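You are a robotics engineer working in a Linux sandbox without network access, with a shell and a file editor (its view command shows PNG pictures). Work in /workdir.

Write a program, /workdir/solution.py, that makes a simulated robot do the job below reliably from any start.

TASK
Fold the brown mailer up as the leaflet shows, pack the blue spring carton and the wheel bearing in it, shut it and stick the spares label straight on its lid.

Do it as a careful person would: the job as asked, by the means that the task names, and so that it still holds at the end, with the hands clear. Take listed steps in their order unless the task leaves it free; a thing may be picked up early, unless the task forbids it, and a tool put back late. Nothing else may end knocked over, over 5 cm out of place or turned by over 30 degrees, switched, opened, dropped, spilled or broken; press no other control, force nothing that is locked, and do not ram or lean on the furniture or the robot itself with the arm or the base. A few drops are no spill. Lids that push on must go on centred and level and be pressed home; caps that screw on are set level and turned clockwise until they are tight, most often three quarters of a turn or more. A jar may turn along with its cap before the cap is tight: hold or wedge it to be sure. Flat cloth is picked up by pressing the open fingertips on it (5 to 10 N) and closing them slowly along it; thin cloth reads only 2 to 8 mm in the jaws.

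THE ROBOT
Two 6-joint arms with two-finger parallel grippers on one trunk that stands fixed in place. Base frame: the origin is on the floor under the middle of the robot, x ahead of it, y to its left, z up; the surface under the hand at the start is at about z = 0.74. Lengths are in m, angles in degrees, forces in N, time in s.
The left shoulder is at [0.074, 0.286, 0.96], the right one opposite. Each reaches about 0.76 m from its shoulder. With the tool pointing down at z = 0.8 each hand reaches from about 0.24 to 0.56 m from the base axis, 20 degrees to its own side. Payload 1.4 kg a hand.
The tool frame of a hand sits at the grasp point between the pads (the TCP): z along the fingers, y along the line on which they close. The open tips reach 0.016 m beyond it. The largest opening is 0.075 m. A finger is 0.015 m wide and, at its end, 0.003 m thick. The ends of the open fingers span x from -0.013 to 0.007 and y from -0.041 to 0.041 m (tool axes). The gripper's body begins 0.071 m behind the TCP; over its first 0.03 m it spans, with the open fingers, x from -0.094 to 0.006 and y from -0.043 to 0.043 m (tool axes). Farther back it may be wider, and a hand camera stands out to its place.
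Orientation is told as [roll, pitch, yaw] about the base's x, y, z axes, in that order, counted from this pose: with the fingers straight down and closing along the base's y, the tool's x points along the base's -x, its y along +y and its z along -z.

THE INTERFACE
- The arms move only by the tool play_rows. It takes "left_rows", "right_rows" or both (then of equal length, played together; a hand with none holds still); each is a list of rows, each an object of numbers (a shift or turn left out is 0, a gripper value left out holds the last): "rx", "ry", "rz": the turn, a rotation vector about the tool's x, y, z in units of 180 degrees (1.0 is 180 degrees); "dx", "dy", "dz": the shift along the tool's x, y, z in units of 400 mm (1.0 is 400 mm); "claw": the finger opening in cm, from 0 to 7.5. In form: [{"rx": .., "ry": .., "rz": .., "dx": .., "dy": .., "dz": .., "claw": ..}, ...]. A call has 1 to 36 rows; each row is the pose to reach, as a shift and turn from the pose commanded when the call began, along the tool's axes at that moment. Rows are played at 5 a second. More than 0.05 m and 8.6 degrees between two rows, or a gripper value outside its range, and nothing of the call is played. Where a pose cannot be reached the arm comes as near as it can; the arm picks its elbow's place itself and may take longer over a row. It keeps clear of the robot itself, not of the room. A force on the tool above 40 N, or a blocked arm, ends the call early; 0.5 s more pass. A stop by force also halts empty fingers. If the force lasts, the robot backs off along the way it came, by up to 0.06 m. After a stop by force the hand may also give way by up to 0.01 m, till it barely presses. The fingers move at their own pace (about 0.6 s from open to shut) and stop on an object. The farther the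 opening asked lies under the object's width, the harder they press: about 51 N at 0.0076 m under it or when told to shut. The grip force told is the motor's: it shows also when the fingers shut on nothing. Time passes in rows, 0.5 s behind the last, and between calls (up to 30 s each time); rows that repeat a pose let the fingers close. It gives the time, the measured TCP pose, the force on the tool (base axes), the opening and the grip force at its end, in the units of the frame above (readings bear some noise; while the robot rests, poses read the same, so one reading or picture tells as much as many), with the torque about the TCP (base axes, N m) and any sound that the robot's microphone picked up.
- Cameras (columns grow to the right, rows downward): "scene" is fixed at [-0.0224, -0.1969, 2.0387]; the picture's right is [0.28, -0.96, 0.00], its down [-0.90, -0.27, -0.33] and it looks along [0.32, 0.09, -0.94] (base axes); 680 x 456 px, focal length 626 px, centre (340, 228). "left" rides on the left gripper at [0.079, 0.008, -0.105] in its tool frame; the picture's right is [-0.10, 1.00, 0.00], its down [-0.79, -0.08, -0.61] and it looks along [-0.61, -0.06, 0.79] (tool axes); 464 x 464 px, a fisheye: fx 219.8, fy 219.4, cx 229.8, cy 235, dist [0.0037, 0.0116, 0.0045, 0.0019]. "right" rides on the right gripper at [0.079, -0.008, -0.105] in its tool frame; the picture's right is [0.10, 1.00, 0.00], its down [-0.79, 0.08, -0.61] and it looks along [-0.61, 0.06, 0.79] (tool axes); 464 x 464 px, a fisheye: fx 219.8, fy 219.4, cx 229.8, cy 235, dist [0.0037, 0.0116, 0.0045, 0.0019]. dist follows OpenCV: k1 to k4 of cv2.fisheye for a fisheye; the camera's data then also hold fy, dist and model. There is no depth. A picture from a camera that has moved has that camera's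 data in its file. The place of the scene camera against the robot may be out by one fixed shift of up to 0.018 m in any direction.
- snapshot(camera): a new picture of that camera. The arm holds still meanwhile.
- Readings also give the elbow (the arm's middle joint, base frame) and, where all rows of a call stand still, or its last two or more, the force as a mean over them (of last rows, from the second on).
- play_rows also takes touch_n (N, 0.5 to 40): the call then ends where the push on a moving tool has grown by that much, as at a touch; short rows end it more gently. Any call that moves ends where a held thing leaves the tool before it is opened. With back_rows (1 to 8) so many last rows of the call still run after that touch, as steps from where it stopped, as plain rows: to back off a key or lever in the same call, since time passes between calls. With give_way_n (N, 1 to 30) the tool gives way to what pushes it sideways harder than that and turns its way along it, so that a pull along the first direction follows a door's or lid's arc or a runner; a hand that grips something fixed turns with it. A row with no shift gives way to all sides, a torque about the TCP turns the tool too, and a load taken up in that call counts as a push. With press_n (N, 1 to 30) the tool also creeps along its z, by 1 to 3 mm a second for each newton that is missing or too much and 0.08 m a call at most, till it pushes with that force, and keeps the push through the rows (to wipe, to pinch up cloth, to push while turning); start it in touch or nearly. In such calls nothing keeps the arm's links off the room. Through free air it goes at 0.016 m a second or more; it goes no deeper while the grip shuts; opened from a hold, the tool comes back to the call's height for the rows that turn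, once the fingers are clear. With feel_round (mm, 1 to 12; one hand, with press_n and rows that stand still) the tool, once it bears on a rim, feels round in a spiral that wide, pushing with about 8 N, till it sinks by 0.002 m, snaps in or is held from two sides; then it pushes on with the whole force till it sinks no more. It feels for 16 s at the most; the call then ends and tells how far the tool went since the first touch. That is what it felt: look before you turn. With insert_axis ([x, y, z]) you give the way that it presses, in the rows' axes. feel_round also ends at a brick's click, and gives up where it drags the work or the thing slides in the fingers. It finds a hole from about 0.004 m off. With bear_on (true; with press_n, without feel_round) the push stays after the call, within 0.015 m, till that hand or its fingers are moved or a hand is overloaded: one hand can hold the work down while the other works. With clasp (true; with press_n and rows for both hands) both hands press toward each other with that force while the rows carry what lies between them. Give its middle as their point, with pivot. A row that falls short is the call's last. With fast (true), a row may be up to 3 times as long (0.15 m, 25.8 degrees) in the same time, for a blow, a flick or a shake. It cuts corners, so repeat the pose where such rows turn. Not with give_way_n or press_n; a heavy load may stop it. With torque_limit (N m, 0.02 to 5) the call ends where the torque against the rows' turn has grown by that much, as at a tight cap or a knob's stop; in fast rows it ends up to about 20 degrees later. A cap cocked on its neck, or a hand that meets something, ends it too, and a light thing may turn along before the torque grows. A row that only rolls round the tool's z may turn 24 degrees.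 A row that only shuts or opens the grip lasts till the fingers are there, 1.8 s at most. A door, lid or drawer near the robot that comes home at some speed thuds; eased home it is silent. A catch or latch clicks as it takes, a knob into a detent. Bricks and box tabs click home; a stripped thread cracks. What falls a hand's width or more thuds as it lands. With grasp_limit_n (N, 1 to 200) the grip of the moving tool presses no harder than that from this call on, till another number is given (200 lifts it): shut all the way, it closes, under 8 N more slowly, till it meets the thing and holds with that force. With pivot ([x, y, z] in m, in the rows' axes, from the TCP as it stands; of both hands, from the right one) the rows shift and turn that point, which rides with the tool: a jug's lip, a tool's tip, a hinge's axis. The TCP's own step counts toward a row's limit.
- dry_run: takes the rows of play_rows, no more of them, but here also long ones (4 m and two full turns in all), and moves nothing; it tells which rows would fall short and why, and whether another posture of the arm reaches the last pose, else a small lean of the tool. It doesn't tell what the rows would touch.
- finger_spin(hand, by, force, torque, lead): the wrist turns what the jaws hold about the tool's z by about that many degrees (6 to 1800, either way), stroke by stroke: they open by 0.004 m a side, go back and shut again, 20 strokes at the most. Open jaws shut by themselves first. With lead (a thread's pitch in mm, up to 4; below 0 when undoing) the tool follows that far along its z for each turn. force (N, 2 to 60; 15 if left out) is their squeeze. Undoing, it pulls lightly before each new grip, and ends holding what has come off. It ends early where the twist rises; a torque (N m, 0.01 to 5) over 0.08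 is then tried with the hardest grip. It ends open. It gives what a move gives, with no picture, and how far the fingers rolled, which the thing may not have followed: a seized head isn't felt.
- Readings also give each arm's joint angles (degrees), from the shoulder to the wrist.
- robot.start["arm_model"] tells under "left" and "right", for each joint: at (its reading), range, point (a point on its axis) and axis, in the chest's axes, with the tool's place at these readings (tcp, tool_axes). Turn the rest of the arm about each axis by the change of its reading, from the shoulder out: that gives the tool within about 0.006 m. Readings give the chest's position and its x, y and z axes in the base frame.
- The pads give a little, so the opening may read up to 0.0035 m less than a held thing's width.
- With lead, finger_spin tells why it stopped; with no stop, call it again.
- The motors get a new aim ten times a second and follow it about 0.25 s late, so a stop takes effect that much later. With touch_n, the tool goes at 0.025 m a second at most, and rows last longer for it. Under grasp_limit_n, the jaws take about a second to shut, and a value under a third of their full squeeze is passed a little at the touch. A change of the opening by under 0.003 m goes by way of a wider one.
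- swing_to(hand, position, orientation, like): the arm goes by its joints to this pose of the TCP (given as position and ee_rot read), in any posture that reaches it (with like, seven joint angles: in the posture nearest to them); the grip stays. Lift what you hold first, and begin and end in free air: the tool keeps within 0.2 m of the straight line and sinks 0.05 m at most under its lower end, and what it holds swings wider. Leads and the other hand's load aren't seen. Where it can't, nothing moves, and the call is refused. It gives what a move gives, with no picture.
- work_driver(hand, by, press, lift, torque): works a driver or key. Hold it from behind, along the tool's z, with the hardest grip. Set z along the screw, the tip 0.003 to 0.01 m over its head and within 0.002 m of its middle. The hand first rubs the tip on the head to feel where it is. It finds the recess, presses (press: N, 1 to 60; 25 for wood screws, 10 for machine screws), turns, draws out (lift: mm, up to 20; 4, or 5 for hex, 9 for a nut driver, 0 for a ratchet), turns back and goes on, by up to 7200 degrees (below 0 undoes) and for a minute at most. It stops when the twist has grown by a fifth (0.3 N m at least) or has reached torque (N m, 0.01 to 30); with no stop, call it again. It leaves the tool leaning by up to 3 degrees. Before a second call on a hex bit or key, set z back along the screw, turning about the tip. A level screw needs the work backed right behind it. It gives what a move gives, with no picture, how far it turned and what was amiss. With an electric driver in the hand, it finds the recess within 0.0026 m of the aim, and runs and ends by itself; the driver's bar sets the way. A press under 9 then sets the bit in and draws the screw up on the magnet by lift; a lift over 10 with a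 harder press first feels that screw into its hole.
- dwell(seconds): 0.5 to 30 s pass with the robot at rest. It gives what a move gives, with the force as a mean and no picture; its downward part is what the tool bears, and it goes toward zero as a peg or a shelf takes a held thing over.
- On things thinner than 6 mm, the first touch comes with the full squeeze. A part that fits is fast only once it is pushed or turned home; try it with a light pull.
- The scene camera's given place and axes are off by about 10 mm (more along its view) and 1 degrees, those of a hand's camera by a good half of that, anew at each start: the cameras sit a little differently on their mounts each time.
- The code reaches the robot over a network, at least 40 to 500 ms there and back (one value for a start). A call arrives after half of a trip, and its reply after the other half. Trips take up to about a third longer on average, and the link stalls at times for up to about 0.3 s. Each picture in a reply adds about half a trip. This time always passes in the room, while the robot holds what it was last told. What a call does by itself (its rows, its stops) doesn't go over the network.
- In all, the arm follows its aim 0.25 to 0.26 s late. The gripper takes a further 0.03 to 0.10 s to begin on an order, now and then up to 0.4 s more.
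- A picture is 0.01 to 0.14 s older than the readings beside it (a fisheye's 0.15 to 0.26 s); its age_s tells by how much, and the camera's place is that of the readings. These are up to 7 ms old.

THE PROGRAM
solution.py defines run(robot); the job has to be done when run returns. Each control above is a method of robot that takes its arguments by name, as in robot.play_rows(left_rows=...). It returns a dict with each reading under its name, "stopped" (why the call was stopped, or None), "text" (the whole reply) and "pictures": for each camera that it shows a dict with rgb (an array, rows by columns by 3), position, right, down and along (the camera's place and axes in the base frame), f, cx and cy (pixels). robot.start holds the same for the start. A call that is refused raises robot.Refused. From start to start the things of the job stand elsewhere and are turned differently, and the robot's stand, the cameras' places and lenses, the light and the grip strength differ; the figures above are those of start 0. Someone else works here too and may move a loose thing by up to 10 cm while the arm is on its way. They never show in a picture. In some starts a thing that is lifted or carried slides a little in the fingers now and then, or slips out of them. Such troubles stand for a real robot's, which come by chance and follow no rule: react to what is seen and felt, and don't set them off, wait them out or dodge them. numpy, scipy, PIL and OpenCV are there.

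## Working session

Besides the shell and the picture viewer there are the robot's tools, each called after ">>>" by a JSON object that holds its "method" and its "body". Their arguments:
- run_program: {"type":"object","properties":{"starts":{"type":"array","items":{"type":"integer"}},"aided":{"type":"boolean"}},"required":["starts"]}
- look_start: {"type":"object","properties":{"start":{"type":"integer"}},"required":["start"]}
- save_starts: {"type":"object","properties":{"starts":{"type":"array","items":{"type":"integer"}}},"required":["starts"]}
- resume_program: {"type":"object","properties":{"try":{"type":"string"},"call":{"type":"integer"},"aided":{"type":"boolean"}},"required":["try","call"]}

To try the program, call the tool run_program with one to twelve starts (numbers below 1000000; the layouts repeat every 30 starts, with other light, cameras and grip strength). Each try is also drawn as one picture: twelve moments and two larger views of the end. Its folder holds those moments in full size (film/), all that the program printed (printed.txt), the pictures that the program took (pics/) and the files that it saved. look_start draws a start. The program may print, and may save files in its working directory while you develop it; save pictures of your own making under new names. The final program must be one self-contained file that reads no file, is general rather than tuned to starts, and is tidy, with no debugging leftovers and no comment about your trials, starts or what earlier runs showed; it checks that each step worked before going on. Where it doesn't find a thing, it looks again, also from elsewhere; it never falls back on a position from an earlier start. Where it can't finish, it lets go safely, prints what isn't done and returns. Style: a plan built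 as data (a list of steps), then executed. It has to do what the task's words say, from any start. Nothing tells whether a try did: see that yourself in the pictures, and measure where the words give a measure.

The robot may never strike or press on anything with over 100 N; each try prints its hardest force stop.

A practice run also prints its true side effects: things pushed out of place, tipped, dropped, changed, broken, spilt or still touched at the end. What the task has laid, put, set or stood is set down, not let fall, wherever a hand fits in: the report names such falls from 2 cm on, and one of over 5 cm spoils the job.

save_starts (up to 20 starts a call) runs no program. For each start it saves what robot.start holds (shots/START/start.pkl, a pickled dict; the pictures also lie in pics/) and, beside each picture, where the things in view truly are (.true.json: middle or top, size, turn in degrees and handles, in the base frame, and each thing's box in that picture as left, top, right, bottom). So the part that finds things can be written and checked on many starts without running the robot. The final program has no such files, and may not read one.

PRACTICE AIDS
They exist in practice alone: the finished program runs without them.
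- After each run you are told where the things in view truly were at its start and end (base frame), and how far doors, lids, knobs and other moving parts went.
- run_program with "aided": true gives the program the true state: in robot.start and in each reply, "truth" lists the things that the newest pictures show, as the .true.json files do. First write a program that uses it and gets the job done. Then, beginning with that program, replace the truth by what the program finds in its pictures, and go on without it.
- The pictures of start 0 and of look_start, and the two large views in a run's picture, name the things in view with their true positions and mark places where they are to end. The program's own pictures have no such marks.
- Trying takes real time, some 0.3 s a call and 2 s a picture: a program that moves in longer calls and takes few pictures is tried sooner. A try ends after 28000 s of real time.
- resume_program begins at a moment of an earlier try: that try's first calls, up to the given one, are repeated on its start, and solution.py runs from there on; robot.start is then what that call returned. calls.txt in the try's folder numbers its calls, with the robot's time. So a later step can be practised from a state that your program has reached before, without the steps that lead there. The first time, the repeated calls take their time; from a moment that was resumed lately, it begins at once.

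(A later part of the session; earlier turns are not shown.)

```bash
cd /workdir && cat src/spots.py src/plan.py src/main.py
```

```text
# ------------------------------------------------------ where the fingers go

Stance = namedtuple("Stance", "side name flip pitch along lag", defaults=[0.0])
Stick = namedtuple("Stick", "toward follow lean camera out up")
LENGTH = {"front wall": 59.0, "tuck flap": 54.0, "left inner wall": 57.8, "right inner wall": 57.8}
SCOOP_LEAN, SCOOP_GAP, DEEP, UPRIGHT = 52.0, 30.0, 30.0, 88.0
LOWEST = 90 - SCOOP_LEAN
FLAP_BEND, TUCK_DEPTH, TUCK_GAP, BACKING = 104.0, 32.0, 44.0, 26.0
LID_PANELS = ("back wall", "lid", "tuck flap")
ROLLED, SPRUNG, PINCH_HEIGHT = (90, 80, 99), (51, 55, 62), 21.0
SKIN = np.array([(x, finger * (3 + 0.25 * s), 16 - s) for s in range(0, 76, 2) for finger in (-1, 0, 1)
                 for x in np.linspace(6, -2 - 0.77 * s, 5)]) / 1000
PACK_PITCH, ITEM_SQUEEZE, RAISED = -35.0, 30, 20.0
PACKED = {"carton": -0.029, "bearing": 0.031}
LABEL_PLACE = (0.017, 0.0, 0.0622)


def settled(angle):
    """Where a crease comes to rest after it was bent this far."""
    return 0.565 * (angle - 9)


def raised(pose, millimetres):
    return frame(None, millimetres / 1000 * UP) @ pose


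def assuming(spots, folds):
    for spot in spots:
        spot.folds = {**folds, **spot.folds}
    return spots


class Site:
    """Spots at a crease that lies on the table: u outward from it and z up, in mm.

    The stance tells which finger is the outer one, how the hand is pitched and where along the crease it works.
    """

    def __init__(self, box, stance):
        k = BLANK.index[stance.name]
        self.box, self.stance = box, stance
        across = stance.flip * BLANK.runs[k]
        self.frame = box @ frame(np.c_[np.cross(across, UP), across, UP], BLANK.pivots[k] * (1, 1, 0))

    def spot(self, u, z, lean=0.0, finger=0, gap=0.0, push=(0, 0), claw=None, folds=None, touch=None):
        """The middle of the fingertips, or the outer (1) or inner (-1) one, at u and z."""
        flip, pitch, along = self.stance[2:5]
        axes = turn((1, 0, 0), -flip * lean) @ attitude(pitch=pitch)
        point = np.array([0.004, flip * finger * gap / 2000, TIP])
        pose = self.frame @ frame(axes, np.array([along, flip * u, z]) / 1000 - axes @ point)
        return Spot(pose, point, self.frame[:3, :3] @ (0, flip * push[0], push[1]),
                    None if claw is None else claw / 1000, self.box, folds, touch or (self.stance.name,))

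    def on(self, angle, radius=DEEP, press=0.0, claw=None, folds=None):
        """The fingers along the flap as it stands at this angle."""
        cos, sin = cos_sin(angle)
        return self.spot(radius * cos, 1.5 + radius * sin, 90 - angle, push=(0, -press), claw=claw,
                         folds={self.stance.name: angle} if folds is None else folds)

    def prising(self, height, roll, gap, press=0.0, claw=None):
        return self.spot(LENGTH[self.stance.name] - 68, 3 + height, -roll, -1, gap, (0, -press), claw)

    def scooping(self, inside, height, push=0.0):
        return self.spot(LENGTH[self.stance.name] - inside, height, SCOOP_LEAN, 1, SCOOP_GAP, (-push, 0), SCOOP_GAP)

    def pick_up_path(self):
        return [self.prising(0, -3.5, 74, 21, 74), self.prising(0, 17, 60, 20, 60), self.scooping(-14, 4),
                self.scooping(14, 4), self.on(70, 45, 4, 3)]

    def bend_path(self, first, last):
        return [self.on(first, 72, claw=SCOOP_GAP)] + [self.on(a, press=4, claw=3) for a in steps(first, last, 35)]


def handle(box, stance, wall=UPRIGHT, push=(0, 0), lag=None, lid=0.0, back=0.0, claw=None, flap=None):
    """The tuck flap between the fingers, with the back wall at this angle and the hand lag degrees further round."""
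    lag = stance.lag if lag is None else lag
    flap = lag if flap is None else flap
    links = ((59.2, wall), (109.3, wall + lid), (DEEP, wall + lid + flap), (back, wall + lid + lag))
    u, z = sum(length * np.array(cos_sin(angle)) for length, angle in links)
    return Site(box, stance._replace(name="back wall")).spot(
        u, 1.5 + z, 90 - wall - lid - lag, push=push, claw=claw,
        folds={"back wall": wall, "lid": lid, "tuck flap": flap}, touch=("tuck flap",))


def holding(box, stance, press=0.0, wall=UPRIGHT):
    """A hand that has the mailer by its front wall, by its tuck flap or by a finished side wall."""
    if stance.name == "front wall":
        return Site(box, stance).on(wall, press=press)
    if stance.name == "tuck flap":
        return handle(box, stance, wall, (0, -press))
    return astride(box, stance, 0, press)


def side_panels(side):
    return [f"{side} {n}" for n in ("outer wall", "wall top", "inner wall", "front ear", "back ear")]


def shapes(name):
    """The angles at which a panel may be found; for a side wall, those of all its three parts."""
    if not name.endswith("outer wall"):
        ajar = [{"lid": angle, "tuck flap": 48} for angle in range(21, 71, 7) if name == "lid"]
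        return [{name: angle} for angle in range(0, 106, 7)] + ajar
    straight = [(angle, 0, 0) for angle in range(0, 60, 7)]
    return [dict(zip(side_panels(name.split()[0]), shape)) for shape in (*straight, (48, 30, 15), SPRUNG, ROLLED)]


def astride(box, stance, back=0.0, press=0.0, claw=None):
    """The fingers on both sides of a finished side wall, or drawn back from there."""
    spot = Site(box, stance).spot(-3.4, DEEP, push=(0, -press), claw=claw, touch=side_panels(stance.name.split()[0]))
    spot.pose = spot.pose @ frame(None, (0, 0, -back / 1000))
    return spot


def floor_finger(box, yaw, pitch, along, height, press=0.0):
    """The shut fingers over the middle of the floor, pointing down and toward the lid."""
    axes, point = attitude(90 + yaw, pitch), np.array([0.004, 0, TIP])
    pose = box @ frame(axes, np.array([along, -6 - 0.6 * max(height - 16, 0), height]) / 1000 - axes @ point)
    return Spot(pose, point, -press * UP, 0.0, box, None, ("floor",))


def sweeping(world, box, name, stick, angle, off=0.0, push=0.0, folds=None):
    """The shut fingers against the outside of an ear or a wing that stands at this angle."""
    sign, k = SIGN[name.split()[0]], BLANK.index[name]
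    toward, camera = stick.toward - stick.follow * max(angle, 0), stick.camera
    if sign < 0:
        toward, camera = 180 - toward, 180 - camera
    cos, sin = cos_sin(toward)
    axes = box[:3, :3] @ turn((-sin, cos, 0), stick.lean) @ attitude(camera + 180)
    folds = {**(folds or {}), name: angle}
    panel = world.supposing(box, folds)[k]
    pose = frame(axes, carry(panel, (sign * stick.out / 1000, stick.up / 1000, 0)) - axes @ (0.002, 0, TIP))
    skin = carry(inverse(panel) @ pose, SKIN)
    depth = skin[BLANK.panel_at(skin) == k, 2].max(initial=0.0) + off / 1000
    return Spot(frame(None, -depth * panel[:3, 2]) @ pose, force=push * panel[:3, 2], claw=0, box=box, folds=folds,
                touch=(name,))


STICKS = {"front ear": [Stick(-35, 0, 28, -80, 127, -85)],
          "back ear": [Stick(-8, 0.45, 53, -95, 127, 85)],
          "lid wing": [Stick(t, f, lean, camera, 120, 180) for lean in (55, 68, 42) for t, f in ((0, 0.45), (-20, 0.3))
                       for camera in (-95, -60)]}


def tipped(box, side, angle):
    """The mailer stood up on the crease of one side."""
    return box @ about((0, SIGN[side], 0), (SIGN[side] * 0.0933, 0, CARD / 2), angle)


class Roll:
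    """The spots of one hand that stands a side wall up and rolls it over the ears."""

    def __init__(self, box, side, pitch=-34):
        self.site = Site(box, Stance(side, f"{side} outer wall", -SIGN[side], pitch, 0))
        self.names = side_panels(side)

    def spot(self, u, z, lean, finger, gap, folds, push=(0, 0), claw=None):
        return self.site.spot(u, z, lean, finger, gap, push, gap if claw is None else claw,
                              dict(zip(self.names, folds)), self.names)

    def under(self, angle, flap, radius=104.0, push=1.2):
        cos, sin = cos_sin(angle)
        return self.spot(radius * cos + 4 * sin, radius * sin - 4 * cos, np.interp(angle, (40, 88), (38, 45)), 0, 0,
                         (max(flap, angle + 5), 0, 0), (-push * sin, push * cos))

    def behind(self, angle, back=0.0):
        """The open fingers round a flap that is curled already, or drawn back from there."""
        cos, sin = cos_sin(angle)
        u, z = np.array([44 * cos + 8 * sin, 44 * sin - 8 * cos]) + back * np.array(cos_sin(40))
        return self.spot(u, z, 50, 1, 74, (angle, 55, 50))

    def opening(self):
        return [self.spot(9, 96, 45, 0, 0, (88, 0, 0), (-1.2, 0))] + [
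            self.spot(3, 94, 45, -1, gap, (90, 0, 0), (-1.5, 0)) for gap in (12, 24, 36, 48, 60)]

    def over(self):
        return [self.spot(-12, 94, 45, -1, 60, (90, 10, 10), (-3, -1)),
                self.spot(-26, 88, 45, -1, 60, (90, 20, 20), (-3, -2)),
                self.spot(2.5, 35, 45, 1, 60, (90, 35, 35), (-2, -3))]

    def down(self, press=3.0):
        return [self.spot(2.5, z, lean, 1, gap, (90, fold, fold), (-1, -press))
                for lean, gap, z, fold in ((30, 52, 32, 48), (15, 46, 28, 62), (0, 40, 23, 72))]

    def shutting(self, rise):
        return [self.spot(2, PINCH_HEIGHT + rise, 0, 1, gap, (90, 90, 90), (0, -1)) for gap in (34, 27, 21)] + [
            self.spot(2, PINCH_HEIGHT + rise, 0, 1, 9, (90, 90, 90), claw=0)]

    def seating(self, rise, claw, push=(0, 0)):
        return self.site.spot(-3.4, PINCH_HEIGHT + rise, push=push, claw=claw, folds=dict(zip(self.names, ROLLED)), touch=self.names)

    def leaving(self):
        spots = [self.spot(u, z, lean, 0, 34, (90, 90, 90)) for u, z, lean in ((-3, 18, 0), (-3, 50, 7), (-6, 82, 22))]
        for spot, forward in zip(spots, (0, 0.012, 0.012)):
            spot.pose = frame(None, -forward * self.site.box[:3, 1]) @ spot.pose
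        return spots

    def topping(self, height, press=0.0):
        """The side of the shut fingers across the top of the wall."""
        return self.spot(-21, 60 + height, 52, 0, 0, (90, 90, 90), (0, -press))

    def outline(self):
        return [self.under(10, 20, 145, 0), self.under(45, 20), self.opening()[-1], self.over()[-1], *self.down()[1:]]


def lid_corner(wall, lid):
    """The tuck flap's crease as u + iz (mm), and the way in which the lid runs to it."""
    up, along = np.exp(1j * np.radians([wall, wall + lid]))
    return 1.5j + 59.2 * up + 109.3 * along, along


def straddling(box, stance, wall, lid, flap, gap=TUCK_GAP, axis=None, off=0.0):
    """The front fingertip on the outside of the tuck flap, pushing as its crease and the lid's need it.

    Unless the fingers' angle is given (as axis, 90 being upright), the back fingertip lies on the lid.
    """
    corner, along = lid_corner(wall, lid)
    cos, sin = cos_sin(flap)
    over = along * complex(cos, sin)
    depth = TUCK_DEPTH - 6 * (axis is not None)
    tip = corner + over * (depth - 1j * (1.5 + off))
    if axis is None:
        axis = wall + lid - 90 + np.degrees(np.arcsin((((tip - corner) / along).imag + 1.5) / gap))
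    tip -= 3j * over * max(np.cos(np.radians(wall + lid + flap - axis)), 0)
    across = 2.9 * max(flap - settled(FLAP_BEND), 0) / depth
    drag = (150 * min(lid / 9, 1) + 0.4 * lid - across * (depth + 109.3 * cos)) / (109.3 * sin)
    push = over * complex(drag, across) * (off == 0)
    return Site(box, stance).spot(tip.real, tip.imag, 90 - axis, -1, gap, (push.real, push.imag), gap,
                                  dict(zip(LID_PANELS, (wall, lid, flap))), LID_PANELS[1:])


def on_lid(box, stance, lid, axis, gap, height=0.0, press=0.0):
    """The back fingertip on the lid, whose flap is in the mailer."""
    cos, sin = cos_sin(lid)
    u, z = (-70 * sin + (1.5 + height) * cos, 60.7 + 70 * cos + (1.5 + height) * sin)
    return Site(box, stance).spot(u, z, 90 - axis, 1, gap, (-press * cos, -press * sin), gap,
                                  dict(zip(LID_PANELS, (90, lid, np.interp(lid, (70, 90), (100, 88))))), LID_PANELS[1:])


def backing(box, stance, off=0.0, height=0.0, press=0.0):
    """The open hand behind the back wall, with its fingertips on the table."""
    return Site(box, stance).spot(BACKING + off, height, -2, -1, 74, (0, -press), 74, touch=("back wall", "lid"))


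def dabbing(label, yaw, x, y, height, press=0.0):
    """The shut fingers on a point of the label (mm from its middle)."""
    axes, point = attitude(heading(label) + yaw, -35), np.array([0.005, 0, TIP])
    return Spot(frame(axes, carry(label, np.array([x, y, height]) / 1000) - axes @ point), point, -press * UP, 0, touch=("lid",))


def grip_on(name, yaw, pitch, short=0.0, roll=0.0):
    """The hand's pose in an item's frame, perhaps short of its middle and leaning to one side."""
    axes = turn(UP, yaw) @ turn((1, 0, 0), roll) @ attitude(0, pitch)
    low = 0.0035 + 0.035 * abs(cos_sin(roll)[1]) - ITEMS[name][2] / 2
    return frame(axes, low * UP - axes @ (0.004, 0, TIP) + axes[:, 0] * (1, 1, 0) * (0.004 + short))


class Tab(Site):
    """Spots at the free end of the label: u outward from that end and z over the label, in mm."""

    def __init__(self, label, stance):
        self.box, self.stance = None, stance
        across = np.array([0.0, -stance.flip, 0.0])
        self.frame = label @ frame(np.c_[np.cross(across, UP), across, UP], (0, -LABEL[1] / 2, 0))

    def taking(self, lean):
        """From the free air in front of the feeder, round the label's end, and off with it."""
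        cos = cos_sin(lean)[0]
        way = ((22, 22 * cos, 30), (2, 2, 30), (-2.5 - 15 * cos, 0, 30), (-8, 7, 0), (0, 14, 0), (15, 34, 0), (25, 90, 0))
        return [self.spot(u, z, lean, claw=claw, touch=("feeder",) if u < 5 else None) for u, z, claw in way]

    def laying(self, lean):
        """Down till the label's far half lies on the lid, and away from its end."""
        way = ((-14, 90, 0), (-14, 68, 0), (-14, 17, 0), (-14, 19, 16), (1, 21, 16), (14, 26, 16), (42, 36, 16))
        return [self.spot(u, z, lean, claw=claw, touch=("lid",)) for u, z, claw in way]


# -------------------------------------------------------------------- the plan

Step = namedtuple("Step", "words action check panels", defaults=[()])
TRIES = 4

ASIDE = [Step(f"get the {name} out of the way", (Job.put_aside, name), (Job.is_aside, name)) for name in ITEMS]
PRESENT = Step("bring the mailer to where it can be shut", (Job.present_for_packing,), (Job.is_at, "packing"))


def folding(words, action, panel, angle, *others):
    """A step that is done once a panel stands at this angle at least."""
    return Step(words, action, (Job.stands, panel, angle), (panel, *others))


def side_stage(side):
    wall = f"{side} outer wall"
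    return [Step(f"bring the {side} side within reach", (Job.present, side), (Job.is_at, side)),
            *(folding(f"fold the {side} {end} ear in", (Job.fold_ear, side, end), f"{side} {end} ear", 75) for end in ("front", "back")),
            folding(f"crease the {side} side", (Job.crease_side, side), wall, 12),
            Step(f"roll the {side} wall over the ears", (Job.roll_side, side), (Job.is_rolled, side), [wall]),
            Step(f"click the {side} wall's tabs home", (Job.latch_side, side), (Job.is_finished, side), [wall])]


# Each stage is a list of steps. After a mishap its steps are gone through again, and those whose check holds are skipped.
PLAN = [
    [Step("find the things", (Job.survey,), (Job.has_station,))],
    [*ASIDE,
     Step("push the blank within reach", (Job.push_blank,), (Job.within_reach,)),
     Step("pick the tuck flap up", (Job.pick_up, "tuck flap", "left"), (Job.has_handle,), ["tuck flap"]),
     Step("draw the blank to where there is room", (Job.drag,), (Job.is_at_station,), ["tuck flap"]),
     folding("pick the front wall up", (Job.pick_up, "front wall", *SIDES), "front wall", RAISED),
     folding("stand the front wall up", (Job.raise_front,), "front wall", 80),
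     folding("stand the back wall up", (Job.raise_back,), "back wall", 73, "lid", "tuck flap")],
    [*ASIDE, *side_stage("right")],
    side_stage("left"),
    [PRESENT,
     *(Step(f"pack the {name}", (Job.pack, name), (Job.is_packed, name)) for name in ITEMS),
     Step("see that both lie in the mailer", (Job.inspect_contents,), (Job.is_finished, "carton"))],
    [PRESENT,
     folding("fold the lid's left wing in", (Job.fold_wing, "left"), "left lid wing", 84),
     folding("bend the tuck flap", (Job.bend_flap,), "tuck flap", 42),
     folding("fold the lid's right wing in", (Job.fold_wing, "right"), "right lid wing", 84)],
    [folding("shut the lid", (Job.shut,), "lid", 84, "tuck flap")],
    [Step("take the label", (Job.take_label,), (Job.has_label,)),
     Step("lay the label on the lid", (Job.lay_label,), (Job.is_finished, "label")),
     Step("press the label down", (Job.press_label,), (Job.is_finished, "pressing")),
     Step("see that the label sits straight", (Job.inspect_label,), (Job.is_finished, "inspection"))],
]


def perform(job, step):
    """Do a step unless it is done; once more if it didn't take."""
    (action, *arguments), (check, *conditions) = step.action, step.check
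    for _ in range(2):
        if check(job, *conditions):
            return
        print(step.words)
        action(job, *arguments)
    if not check(job, *conditions):
        raise Fail("it didn't take")


def complete(job, stage):
    """Work through a stage, beginning anew after a mishap; gives the steps that are left undone."""
    left, mishaps = stage, []
    while mishaps.count(left[0]) < TRIES and len(mishaps) < 3 * TRIES:
        try:
            if mishaps:
                job.recover(left[0].panels)
            for number, step in enumerate(stage):
                left = stage[number:]
                perform(job, step)
            return []
        except (Fail, job.robot.Refused) as trouble:
            print(f"Trouble while trying to {left[0].words}: {trouble}")
            mishaps.append(left[0])
    return left


def execute(job, plan):
    for number, stage in enumerate(plan):
        left = complete(job, stage)
        if left:
            with suppress(Fail, job.robot.Refused):
                job.clear_hands()
            print("Not done:", "; ".join(step.words for step in chain(left, *plan[number + 1:])))
            return
    print("The mailer is packed, shut and labelled.")


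def run(robot):
    execute(Job(robot), PLAN)
```

```bash
cd /workdir && cat src/moves.py
```

```text
# ------------------------------------------------------------- working the card

SURPRISE = 45.0


class Fail(Exception):
    """A step can't be done."""


def need(thing, trouble):
    if thing is None:
        raise Fail(trouble)
    return thing


class Hands(Rig):
    """The moves that the steps of the job are made of."""

    def choose(self, options, judge, enough=0.025, least=0.002):
        """The first option with room enough, else the one with the most; None if none has any."""
        best, most = None, (least, "none")
        for option in options:
            room = judge(option, most[0])
            if room[0] > most[0]:
                best, most = option, room
            if room[0] >= enough:
                break
        self.chosen = most
        return best

    @staticmethod
    def worst(least, *tests):
        """The least room of several tests, taken in turn till one falls below least."""
        out = (1.0, "")
        for test in tests:
            out = min(out, test())
            if out[0] < least:
                break
        return out

    @contextmanager
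    def without(self, *names):
        """Leave these things out of account for a while."""
        things = self.things
        self.things = {name: thing for name, thing in things.items() if name not in names}
        try:
            yield
        finally:
            self.things = things

    def balls_at(self, side, spot, gap=0.003):
        return self.balls(side, self.world.readings_for(side, spot.pose), spot.claw or gap, self.command(side, spot))

    def fits(self, boxes, folds=None):
        """The least distance of the mailer, at these places, from the other things."""
        rims = np.vstack([BLANK.rim(self.world.supposing(box, folds or {}))[::2] for box in boxes])
        return min([(trunk_distance(rims).min(), "trunk")] + [(b.distance(rims).min(), b.name) for b in self.things.values()])

    def on_table(self, points):
        """How far points lie inside the table's near and left edges."""
        return ((points - self.things["wall"].pose[:3, 3])[..., :2] * (1, -1)).min(-1)

    def pick_up_way(self, box, name, sides, enough=0.025, least=0.002):
        """The stance in which a hand can pick up a flat flap, if there is one."""
        def judge(stance, least):
            spots = Site(box, stance).pick_up_path()
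            tip = Site(box, stance).spot(LENGTH[name] + 6, 0).pose[:3, 3]
            return min(self.margin(stance.side, spots, None, least), (2 * self.on_table(tip), "table's edge"))

        alongs = (35, -35, 60, -60) if name == "front wall" else (0,)
        return self.choose(self.stances(name, (-15, -25, -5), alongs, sides), judge, enough, least)

    def site(self, stance):
        return Site(self.world.box(), stance)

    def stances(self, name, pitches, alongs=(0,), sides=SIDES):
        return [Stance(s, name, f, p, a) for p, a, s, f in product(pitches, alongs, sides, (1, -1))]

    def look(self, camera, touching=False):
        """Take a picture and fit the mailer and the arm to it; unless a hand is on it, the mailer may be far from where it was."""
        shot = self.shoot(camera)
        self.fit(shot, touching)
        return shot

    def fit(self, shot, touching=False):
        world = self.world
        fit = follow_edges(world, shot)
        if fit.share < 0.93 or fit.surprise > SURPRISE:
            fits = [fit, follow_edges(world.loosened(0.002, 1, 5), shot), follow_edges(world.loosened(0.003, 1, 2, shot.camera), shot)]
            if (fit.share < 0.8 or fit.surprise > SURPRISE) and not (touching or self.holder):
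                x = world.moved(locate(shot, mailer_looks(world), world.box(), 0.13, 40, 2).pose)
                fits += [follow_edges(w, shot, x, 10) for w in (world, world.loosened(0.05, 15, 2))]
            fit = max(fits, key=lambda f: (f.count > 25) * f.share - f.surprise / SURPRISE / 10)
        shot.fit, shot.found = fit, fit.count > 25 and fit.share > 0.68
        if shot.found:
            world.absorb(fit.x, fit.cov)
            shot.pose = world.camera(shot)
        return shot.found

    def inspect(self, camera, *names):
        """Look at the mailer, and take these panels to stand at other angles where that suits the picture clearly better."""
        shot = self.look(camera)

        def gain(shape):
            change = (silhouette(shot, self.world.supposing(None, shape)) - outline) * shot.card
            return change.sum() - 0.5 * np.abs(change).sum()

        for name in names:
            outline = silhouette(shot, self.world.panels())
            best = max((s for s in shapes(name) if any(abs(s[n] - self.world.fold(n)) > 10 for n in s)), key=gain)
            if gain(best) > (25 if camera == "scene" else 150):
                self.expect(best, 8)
                self.fit(shot)
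        return shot

    def expect(self, folds, spread):
        for name, angle in folds.items():
            self.world.put_fold(name, angle, spread)

    def go(self, side, spot, rest=2):
        """Travel to a spot; a hand that doesn't get away is first drawn back, then lifted."""
        for up, back in ((0, 0), (10, 40), (60, 0)):
            if up:
                self.move(side, [self.shifted(side, up, back)], 0.02)
            if self.travel(side, spot, rest):
                return
        raise Fail(f"the {side} hand can't get to its place")

    def arrive(self, side, place, thing=None):
        """Go to a spot that is given against the mailer or another thing, and see from there that it hasn't moved."""
        spot = place()
        self.go(side, spot)
        if thing is None:
            self.find_mailer(side)
        elif not self.see(thing, self.look(side)):
            raise Fail(f"the {thing} isn't where it was")
        if np.greater(apart(place().pose, spot.pose), (0.028, 15)).any() or apart(self.tool(side), spot.pose)[0] > 0.045:
            raise Fail(f"the {thing or 'mailer'} has moved")

    def park(self, side):
        if apart(self.tool(side), parking(side))[0] > 0.05:
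            self.go(side, Spot(parking(side)), 0)

    def shifted(self, side, up=0.0, back=0.0, claw=None):
        """The hand's present pose, raised and drawn back along its fingers (mm)."""
        tool = self.tool(side)
        return Spot(frame(None, (up * UP - back * tool[:3, 2]) / 1000) @ tool, claw=None if claw is None else claw / 1000)

    def insist(self, side, spots, *args, **options):
        """A move through which the card may spring from between the fingers, which stops a call."""
        for spot in spots:
            self.move(side, [spot], *args, **options) or self.move(side, [spot], *args, **options)

    def holds_card(self, side):
        return 0.001 < self.gap(side) < 0.005

    def holds_wall(self, side):
        return 0.005 < self.gap(side) < 0.012

    def prise(self, stance, first, last):
        """Pinch a flat flap's edge against a finger pressed on its crease, and tilt it up a little; tells whether the edge was caught."""
        side, caught = stance.side, False
        self.arrive(side, lambda: self.site(stance).prising(14, first, 74, claw=74))
        site = self.site(stance)
        if self.move(side, [site.prising(0, first, 74), site.prising(0, first, 74, 21)], 0.006, 2.5):
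            self.move(side, [site.prising(0, first, 70, 21, 0)], rest=4, grasp_limit_n=16)
            for angle in (8, last):
                if self.gap(side) > 0.04 and self.squeeze(side) > 3:
                    caught = angle == last
                    self.move(side, [site.prising(0, angle, self.gap(side) * 1000, 22.5 - 0.19 * angle)], 0.012, 5, 0)
        self.move(side, [self.shifted(side, 3, 0, 74), self.shifted(side, 3, 12), self.shifted(side, 10, 30)], 0.015, 4)
        self.world.loosen_box(0.004, 1.5)
        self.expect({stance.name: max(5.0 * caught, self.world.fold(stance.name))}, 4)
        return caught

    def scoop(self, stance):
        """Slide the lower finger under a prised flap's edge, shut, and turn the flap up."""
        side = stance.side
        self.arrive(side, lambda: self.site(stance).scooping(-14, 14))
        self.move(side, [self.site(stance).scooping(-8, 4.5)], 0.004, 2.5)
        self.look(side)
        site, radius = self.site(stance), LENGTH[stance.name] - 11
        self.move(side, [site.scooping(8, 4, 1), site.scooping(14, 4.5, 1)], 0.004, 2.5)
        self.move(side, [site.spot(radius * 0.83, radius * 0.6, SCOOP_LEAN, claw=0)], rest=4, grasp_limit_n=200)
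        if self.holds_card(side):
            self.move(side, [site.on(a, radius, 4) for a in steps(LOWEST, 72, 10)], 0.015)
            self.expect({stance.name: 30}, 8)
        self.move(side, [site.on(42, radius, 1), site.on(42, radius, claw=36), site.on(42, 75)], 0.015)
        self.world.loosen_box(0.008, 2.5)

    def grasp(self, stance):
        """Take a raised flap deep between the fingers."""
        side = stance.side
        self.arrive(side, lambda: self.site(stance).on(max(LOWEST, self.world.fold(stance.name)), 74, claw=SCOOP_GAP, folds={}))
        site, angle = self.site(stance), max(LOWEST, self.world.fold(stance.name))
        self.move(side, [site.on(angle, 70, folds={}), site.on(angle, folds={})], 0.012)
        self.move(side, [site.on(angle, claw=0)], rest=4, grasp_limit_n=200)
        if not self.holds_card(side):
            raise Fail(f"the {side} hand missed the {stance.name}")
        self.holder, self.held_box = stance, site.box
        return site, angle

    def bend(self, site, first, last, press=4.0):
        return self.move(site.stance.side, [site.on(a, press=press) for a in steps(first, last, 10)], 0.015, rest=2)

    def release(self, site, angle):
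        self.move(site.stance.side, [site.on(angle, DEEP + 2, claw=36), site.on(angle, 76)], 0.012)
        self.holder = None

    def handle_now(self, stance, lowest, back=0.0, claw=None):
        """The spot that takes the tuck flap where it stands on the lid, the fingers being turned up at least so far."""
        wall, lid, flap = map(self.world.fold, ("back wall", "lid", "tuck flap"))
        return handle(self.world.box(), stance, wall, lag=max(flap, lowest - wall - lid), lid=lid, back=back, claw=claw, flap=flap)

    def seize(self, stance, lowest):
        """Take the tuck flap on the lifted lid."""
        side = stance.side
        self.arrive(side, lambda: self.handle_now(stance, lowest, 55, 50))
        self.move(side, [self.handle_now(stance, lowest, 45), self.handle_now(stance, lowest)], 0.012)
        self.move(side, [self.handle_now(stance, lowest, claw=0)], rest=4, grasp_limit_n=200)
        if not self.holds_card(side):
            self.expect({"tuck flap": 33}, 12)
            raise Fail(f"the {side} hand missed the tuck flap")
        self.holder, self.held_box = stance, self.world.box()

    def take_handle(self, stance):
        """Take the tuck flap and hold the back wall upright by it."""
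        self.seize(stance, 105)
        first = self.handle_now(stance, 105)
        first.force = -5 * UP
        self.move(stance.side, [first], rest=1)
        self.world.loosen_box(0.006, 1.5)

    def take_wall(self, stance):
        """Take the mailer by a finished side wall."""
        side = stance.side
        self.arrive(side, lambda: astride(self.world.box(), stance, 58, claw=40))
        box = self.world.box()
        self.move(side, [astride(box, stance, 50), astride(box, stance)], 0.012)
        self.move(side, [astride(box, stance, claw=0)], rest=7, grasp_limit_n=20)
        if not self.holds_wall(side):
            raise Fail(f"the {side} hand missed the side wall")
        self.holder, self.held_box = stance, box
        self.world.loosen_box(0.002, 1)

    def hold(self, stance):
        """See to it that the mailer is held down by this hand and panel."""
        if self.holder and self.holder[:2] != stance[:2]:
            self.let_go()
        if not self.holder:
            self.park(other(stance.side))
            {"tuck flap": self.take_handle, "front wall": self.grasp}.get(stance.name, self.take_wall)(stance)
            self.steady()

    def steady(self):
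        """Press the held mailer down, see where it has come to lie, and bring its wall upright there."""
        self.hold_down()
        self.look("scene")
        slid = carry(inverse(self.held_box), self.world.box()[:3, 3])[1]
        if abs(slid) > 0.002 and self.holder.name == "tuck flap":
            self.held_box = self.held_box @ frame(None, (0, slid, 0))
            self.hold_down()

    def hold_down(self, press=6.0, wall=UPRIGHT):
        self.move(self.holder.side, [holding(self.held_box, self.holder, press, wall)], 0.012, 5, 2)
        if self.holder.name == "tuck flap":
            self.expect({"back wall": wall - 3, "lid": 3, "tuck flap": self.holder.lag}, 3)
        if press:
            self.check_hold()

    def check_hold(self):
        if self.gap(self.holder.side) < 0.001:
            raise Fail("the mailer has slipped from the fingers")

    def let_go(self):
        side, stance = self.holder.side, self.holder
        self.hold_down(0)
        if stance.name == "front wall":
            self.release(Site(self.held_box, stance), UPRIGHT)
        elif stance.name != "tuck flap":
            self.move(side, [astride(self.held_box, stance, 2, claw=36), astride(self.held_box, stance, 58)], 0.012)
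        else:
            self.move(side, [handle(self.held_box, stance, claw=56, back=3), handle(self.held_box, stance, back=55)], 0.012)
            self.expect({"back wall": 84, "lid": 2}, 4)
            self.expect({"tuck flap": stance.lag - 7}, 8)
            self.world.loosen_box(0.006, 2)
        self.holder = None
        self.world.loosen_box(0.002, 1)

    def back_off(self, side):
        """Open a hand that holds the mailer, draw it out of whatever it is in, and park it."""
        if apart(self.tool(side), parking(side))[0] > 0.05:
            if self.gap(side) > 0.001 and self.squeeze(side) > 2:
                self.insist(side, [self.shifted(side), self.shifted(side, claw=min(self.gap(side) * 1000 + 25, 74))], 0.012, rest=3)
            self.insist(side, [self.shifted(side, 8, 45)], 0.015, grasp_limit_n=200)
            self.park(side)

    def shift_box(self, goal):
        """The holding hand slides the mailer to another place."""
        motion = goal @ inverse(self.world.box())
        if np.greater(apart(goal, self.world.box()), (0.008, 3)).any():
            start, self.held_box = self.held_box, motion @ self.held_box
            way = [raised(blend(start, self.held_box, s), 2) for s in np.linspace(0, 1, 5)]
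            self.move(self.holder.side, [holding(b, self.holder) for b in way + [self.held_box]], 0.015, 5)
            self.world.put_box(*goal[:2, 3], heading(goal), 0.007, 3)
            self.steady()

    def sweep_path(self, box, name, stick, last, folds=None):
        return [sweeping(self.world, box, name, stick, a, 26 * (a == 0), folds=folds) for a in steps(0, last, 42)]

    def sweep(self, side, name, stick, last, push, seconds=0):
        """Push an ear or a wing round with the shut fingers, far enough and long enough for it to stay square."""
        def spot(angle, off=0.0, force=0.0):
            return sweeping(self.world, self.world.box(), name, stick, angle, off, force)

        self.arrive(side, lambda: spot(self.world.fold(name), 26))
        first = self.world.fold(name)
        self.move(side, [spot(first, 16), spot(first, 2)], 0.012)
        self.move(side, [spot(a, 0, push) for a in steps(first, 120, 12)], 0.012, 5, 0)
        self.move(side, [spot(a, 0, push) for a in steps(120, last, 12)[1:]], 0.012, 5, 0 if seconds else 12)
        if seconds:
            self.trace(side, [spot(last, 0, push)] * 3)
            self.dwell(seconds)
        self.move(side, [spot(a) for a in steps(last, 80, 14)] + [spot(80, 8)], 0.02, rest=0)
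        self.move(side, [self.shifted(side, 30, 25)], 0.02)
        self.expect({name: settled(last) + 0.4 * seconds}, 5)
        self.world.loosen_box(0.003, 1.5)
        self.inspect(side, name)
```

```bash
cd /workdir && cat src/opening.py
```

```text
# ------------------------------------------- finding the things and making room

# Where each thing is searched for at first: the middle of a region and how far it reaches in x and y.
REGIONS = {"carton": ((0.46, 0.15), (0.32, 0.6)), "bearing": ((0.46, 0.15), (0.32, 0.6)), "feeder": ((0.48, -0.27), (0.27, 0.3)),
           "leaflet": ((0.72, 0.05), (0.2, 0.38))}
LOOKOUTS = [(0.36, 0.1, 0.98, -20, -15), (0.36, 0.36, 0.98, 10, -15), (0.46, 0.14, 1.0, -10, -40), (0.44, 0.44, 1.0, 20, -35)]
STATIONS = sorted(product((0.34, 0.355, 0.37, 0.4, 0.43, 0.46), (0.06, 0.09, 0.12, 0.15, 0.18, 0.21), (-27, -20, -12, -4)),
                  key=lambda p: np.linalg.norm(np.subtract(p, (0.4, 0.14, -18)) * (1, 1, 0.002)))
CARRY_HEIGHT = 35

Load = namedtuple("Load", "name grip origin")


def lookout(side, x, y, z, yaw, pitch, roll=0):
    sign = -SIGN[side]
    return Spot(frame(attitude(sign * yaw, pitch, sign * roll), (x, sign * y, z)))


class Opening(Hands):
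    """Looking round, and getting the loose things and the flat blank to where the hands can work."""

    def pictures(self):
        """Pictures from one place after another, for as long as something is searched for."""
        yield self.shoot("scene")
        free = [side for side in SIDES if not self.holder or self.holder.side != side]
        for side in free:
            self.park(side)
        yield self.shoot("scene")
        for side in free:
            for place in LOOKOUTS:
                if self.travel(side, lookout(side, *place)):
                    yield self.shoot(side)
            self.park(side)

    def see(self, name, shot, anywhere=False):
        """Take a thing's place from a picture, if it shows there."""
        middle, reach = REGIONS[name]
        searches = [(self.things[name].pose, 0.13)] if name in self.things else []
        for pose, reach in searches + [(frame(None, (*middle, TABLE + LOOKS[name].height)), reach)] * anywhere:
            found = locate(shot, LOOKS[name], pose, reach)
            if found.agreement > 0.8 and found.score > 0.45:
                self.things[name] = Block(name, found.pose)
                return True
        return False

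    def search(self, name, shots=()):
        if not any(self.see(name, shot, True) for shot in chain(shots, self.pictures())):
            raise Fail(f"the {name} isn't to be seen")

    def search_mailer(self):
        for shot in self.pictures():
            guess, swing = placed(0.42, 0, heading(self.world.box())), 50 if self.has_station() else None
            found = locate(shot, mailer_looks(self.world), guess, (0.22, 0.35), swing, 2)
            if found.agreement > 0.75:
                self.world.put_box(*found.pose[:2, 3], heading(found.pose), 0.05, 5)
                if self.fit(shot):
                    return
        raise Fail("the mailer isn't to be seen")

    def find_mailer(self, *cameras):
        """Look with one camera after another till one shows the mailer, and search for it unless a hand has it."""
        if not any(self.look(camera).found for camera in (*cameras, "scene")) and not self.holder:
            self.search_mailer()

    def survey(self):
        """Fit the arms and the cameras to each other by views of the blank, then find everything else."""
        shots = []
        for side in SIDES:
            self.world.see_fingertips(Shot(self.robot.start["pictures"][side], side, self.world))
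            self.park(side)
        self.search_mailer()
        for side in SIDES:
            x, y, _ = carry(self.world.box(), BALANCE)
            for ahead, *rest in ((0, 0.94, -25, -8), (0.02, 0.89, 20, -20, -20)):
                self.go(side, lookout(side, np.clip(x + ahead, 0.34, 0.45), np.clip(0.125 - SIGN[side] * y, 0, 0.3), *rest), 3)
                shots.append(self.look(side))
            self.park(side)
        shots = [self.look("scene"), self.shoot("left"), self.shoot("right"), *shots]
        for shot in shots:
            shot.pose = self.world.camera(shot)
            shot.balance(self.whites[shot.camera])
        for name in REGIONS:
            self.search(name, shots)
        self.map_table(shots)
        self.station = need(self.choose([placed(*p) for p in STATIONS], self.station_margin, 0.0125), "there is no room to fold")

    def has_station(self):
        return self.station is not None

    def is_finished(self, part):
        return part in self.finished

    def is_at(self, place):
        return place in self.places and np.less(apart(self.world.box(), self.places[place]), (0.025, 9)).all()

    def clear_hands(self):
        """Put a carried item back, let go of the mailer and park the hands."""
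        if self.load:
            with suppress(Fail):
                self.put(self.load.origin)
        if self.load:
            below = self.tool("left") @ inverse(self.load.grip)
            self.set_down(frame(turn(UP, heading(below)), (*below[:2, 3], self.load.origin[2, 3])))
        for side in SIDES[::-1] if self.holder and self.holder.side == "left" else SIDES:
            self.back_off(side)
        if self.holder and self.holder.name == "tuck flap":
            self.expect({"tuck flap": min(self.world.fold("tuck flap"), max(self.holder.lag - 12, 33))}, 10)
        self.holder = None

    def recover(self, panels):
        self.clear_hands()
        if self.has_station():
            self.review(panels)

    def review(self, panels):
        """See again where everything is, and how the panels stand that were being worked on."""
        self.world.loosen_box(0.005, 2)
        self.world.loosen_folds(4)
        shot = self.inspect("scene", *panels)
        if not shot.found:
            self.search_mailer()
            shot = self.inspect("scene", *panels)
        for name in REGIONS:
            if name in self.things:
                self.see(name, shot)
            elif name not in self.finished:
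                self.search(name, [shot])

    def map_table(self, shots):
        """Find the table's near left corner, which the room's wall stands beside."""
        def edge(ticks, along, outward, contrast):
            points = spatial(np.add.outer(ticks, along * 1j) * outward)
            rises = np.hstack([shot.rise(points, 0.012 * spatial(np.complex128(outward), 0)) for shot in shots])
            return next((tick for tick, row in zip(ticks, rises) if (row < -contrast).sum() > 10 + (row >= -contrast).sum()), ticks[-1]) + 0.012

        near = -edge(np.arange(-0.4, -0.15, 0.003), np.arange(-0.5, 0.55, 0.01), -1, 0.1)
        left = edge(np.arange(0.5, 0.8, 0.003), -np.arange(near, 0.8, 0.01), 1j, 0.3)
        self.things["wall"] = Block("wall", placed(near, left, 0))

    def station_margin(self, box, least):
        """The room for raising the front and back walls at this place, once the items are out of the way."""
        with self.without(*ITEMS):
            return self.worst(least, lambda: self.fits([box]), lambda: (self.on_table(box[:3, 3]) - 0.04, "table's edge"),
                              lambda: self.back_way(box, least)[1], lambda: self.front_margin(box, least))

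    def is_at_station(self):
        box = self.world.box()
        near = np.less(apart(box, self.station), (0.03, 10)).all()
        return self.world.fold("back wall") >= 12 or (near and self.station_margin(box, 0.002)[0] > 0.002)

    def elbow_room(self, points):
        """How far points on the table are from where the mailer and the hands will be."""
        hand = self.balls_at("left", Site(self.station, Stance("left", "tuck flap", 1, -30, 0)).on(LOWEST, 74, claw=SCOOP_GAP))[0]
        low = hand[:, 2] - RADII < TABLE + 0.04
        taken = np.vstack([carry(box, BLANK.points[::3]) for box in (self.station, placed(*SIDE_PLACES["right"][0]))] + [hand[low]])
        room = cdist(points[:, :2], taken[:, :2]) - np.r_[np.zeros(len(taken) - low.sum()), RADII[low]]
        inner = np.linalg.norm(points[:, :2] - carry(self.station, BALANCE)[:2], axis=1) - 0.2
        return np.min([room.min(1), inner, points[:, 1] - 0.25], 0)

    def is_aside(self, name):
        return name in self.places and apart(self.things[name].pose, self.places[name])[0] < 0.02

    def grip_for(self, name, pitches, goals=lambda yaw: [], awkward=False):
        """A grip in which the left hand can take an item and bring it to the goals; if need be an awkward one."""
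        thing = self.things[name]
        bearing = np.degrees(np.angle(planar(thing.pose[:3, 3] - self.world.chains["left"].points[0])))
        yaws = sorted(range(0, 360, 180 if name == "carton" else 15), key=lambda a: abs(wrap(heading(thing.pose) + a - bearing)))

        def judge(grip, least):
            spots = [Spot(pose @ grip_on(name, *grip), claw=0.074 if pose is thing.pose else ITEMS[name][1], touch=())
                     for pose in (thing.pose, raised(thing.pose, 50), *goals(grip[0]))]
            return self.margin("left", spots, None, least)

        grips = list(product(yaws[:13], pitches))
        if awkward and name == "carton":
            grips += [(yaw + skew, pitch, short, roll) for roll in (0, 11, -11) for skew in (0, 20, -20) for short in (0, 0.022)
                      for yaw, pitch in grips]
        with self.without(name):
            return self.choose(grips, judge, 0.012)

    def free_place(self, name, grip):
        """A place on the table, out of the way, where the left hand can set an item down and take it again for packing."""
        points = spatial(np.add.outer(np.arange(0.2, 0.75, 0.01), 1j * np.arange(0.2, 0.75, 0.01)).ravel(), TABLE + LOOKS[name].height)
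        others = np.min([b.distance(points) for b in self.things.values() if b.name != name], 0)
        blank, shoulder = BLANK.distances(self.world.panels(), points).min(0), self.world.chains["left"].points[0]
        far = np.abs(planar(points - shoulder))
        worth = np.minimum(self.elbow_room(points), 0.11) + np.minimum(others - 0.09, 0) + 0.5 * np.minimum(blank, 0.1)
        worth = np.where((others > 0.05) & (blank > 0.05) & (self.on_table(points) > 0.045), worth - 0.15 * np.abs(far - 0.4), -1)

        def judge(pose, least):
            return self.margin("left", [Spot(pose @ g, claw=0.074, touch=()) for g in (grip, grip_on(name, yaw, PACK_PITCH))], None, least)

        yaw = heading(grip @ frame(DOWN))
        places = (frame(turn(UP, np.degrees(np.angle(planar(points[k] - shoulder))) + swivel - yaw), points[k])
                  for k in np.argsort(-worth)[:600] if worth[k] > -1 for swivel in (0, -30))
        with self.without(name):
            return need(self.choose(places, judge, 0.02), f"there is no free place for the {name}")

    def take(self, name, grip):
        """Lift an item with the left hand."""
        self.arrive("left", lambda: Spot(raised(self.things[name].pose, 55) @ grip, claw=0.074), name)
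        pose = self.things.pop(name).pose
        self.move("left", [Spot(raised(pose, 35) @ grip), Spot(pose @ grip)], 0.008, rest=2)
        self.move("left", [Spot(pose @ grip, claw=0)], rest=5, grasp_limit_n=ITEM_SQUEEZE)
        self.load = Load(name, grip, pose)
        self.move("left", [self.shifted("left", CARRY_HEIGHT)], 0.015)
        self.check_load()

    def bring(self, pose):
        """Carry the held item to a pose, and see there how it sits in the fingers."""
        name, grip, _ = self.load
        arrived = self.travel("left", Spot(pose @ grip))
        self.check_load()
        if not arrived:
            raise Fail(f"the {name} can't be brought to its place")
        shot = self.look("left")
        found = locate(shot, LOOKS[name], self.tool("left") @ inverse(grip), 0.025, 20)
        if found.agreement > 0.75 and found.score > 0.35:
            self.load = self.load._replace(grip=inverse(found.pose) @ self.tool("left"))

    def check_load(self):
        name = self.load.name
        if abs(self.gap("left") - ITEMS[name][1]) > 0.008:
            self.load = None
            raise Fail(f"the {name} isn't in the hand")

    def set_down(self, pose):
        """Lower the held item onto a place and open the fingers a little."""
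        name, grip, _ = self.load
        self.check_load()
        self.move("left", [Spot(raised(pose, 12) @ grip)], 0.015, rest=0)
        self.move("left", [Spot(pose @ grip, force=(0, 0, -2))], 0.005, rest=2)
        self.move("left", [Spot(pose @ grip, claw=ITEMS[name][1] + 0.009)], rest=3, grasp_limit_n=200)
        self.load = None

    def put(self, pose):
        name = self.load.name
        self.bring(raised(pose, CARRY_HEIGHT))
        self.set_down(pose)
        self.move("left", [self.shifted("left", 55)], 0.015)
        self.things[name] = Block(name, pose)
        self.see(name, self.shoot("left"))

    def put_aside(self, name):
        """Leave an item where it is if it is out of the way and handy there, else move it."""
        place = self.things[name].pose[None, :3, 3]
        if self.elbow_room(place)[0] < 0.025 + ITEMS[name][0] / 2 or self.grip_for(name, (PACK_PITCH,)) is None:
            self.move_aside(name)
        self.places[name] = self.things[name].pose

    def move_aside(self, name):
        grip = need(self.grip_for(name, (-22, PACK_PITCH, -10, -45, 5), awkward=True), f"the left hand can't get at the {name}")
        place = self.free_place(name, grip_on(name, *grip))
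        self.park("right")
        self.take(name, grip_on(name, *grip))
        self.put(place)

    def drag_way(self, box, goal):
        """How the left hand can draw the blank to the goal by its tuck flap: its stance and the places on the way."""
        def places(swerve):
            return [frame(None, (swerve * np.sin(np.pi * s), 0, 0)) @ blend(box, goal, s) for s in np.linspace(0, 1, 7)[1:]]

        def judge(way, least):
            stance, path = way
            spots = [Site(box, stance).on(LOWEST, 76), *(Site(p, stance).on(50) for p in (box, *path[1::2])),
                     Site(goal, stance).on(80), Site(goal, stance).on(45, 76)]
            room = min(self.fits(path[:-1]), (self.on_table(np.array([carry(p, BALANCE) for p in path])).min() - 0.02, "table's edge"))
            return self.worst(least, lambda: (room[0] + 0.008, room[1]), lambda: self.margin("left", spots, None, least))

        paths = [places(swerve) for swerve in (0, -0.03, 0.03, -0.06)]
        return self.choose(product(self.stances("tuck flap", (-25, -15, -35, -42), (0, 35, -35), ("left",)), paths), judge, 0.015)

    def within_reach(self):
        """Whether the left hand can get hold of the tuck flap and draw the blank to its station."""
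        box = self.world.box()
        if not self.has_handle() and self.pick_up_way(box, "tuck flap", ("left",), 0.012, 0.01) is None:
            return False
        return self.is_at_station() or self.drag_way(box, self.station) is not None

    def has_handle(self):
        """Whether the tuck flap stands far enough off the table to be taken."""
        return self.world.fold("tuck flap") >= RAISED or self.world.fold("back wall") >= 12

    def next_push(self, plan):
        box, lying = self.world.box(), self.world.panels()[:, 2, 2] > 0.99

        def judge(spots, least):
            sliding_well = all(trails(self.world.chains[side], s, s.force / SLIDE_PRESS + UP) for s in (spots[3], spots[-3]))
            return self.margin(side, spots[1::2], None, least) if sliding_well else (-1.0, "friction")

        for _, side, stroke, count in plan.options(box)[:150]:
            tips = carry(box, BALANCE + spatial(stroke.tips[:count + 1], 0))
            if lying[stroke.panel] and self.on_table(tips).min() > 0.02:
                attitudes = push_attitudes(self.world.chains[side], tips[count // 2], (0, 30, -30))
                axes = self.choose(attitudes, lambda a, least: judge(stroke.spots(box, a, count), least), 0.02, 0.008)
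                if axes is not None:
                    return side, stroke, axes, count
        raise Fail("the blank can't be pushed any nearer")

    def push_blank(self):
        """Push the flat blank by its edge, stroke by stroke, till its tuck flap is within reach."""
        plan = None
        for _ in range(12):
            if self.within_reach():
                return
            plan = plan or PushPlan(self)
            side, stroke, axes, count = self.next_push(plan)
            self.park(other(side))
            self.arrive(side, lambda: stroke.spots(self.world.box(), axes, count)[0])
            box = self.world.box()
            spots = stroke.spots(box, axes, count)
            if self.move(side, spots[:3], 0.006, rest=0) and self.move(side, spots[3:-2], 0.0105):
                self.move(side, spots[-2:], 0.015, rest=0)
            self.move(side, [self.shifted(side, 70)], rest=2)
            goal = stroke.after(box, count)
            self.world.put_box(*goal[:2, 3], heading(goal), 0.025, 10)
            self.find_mailer(side)
```

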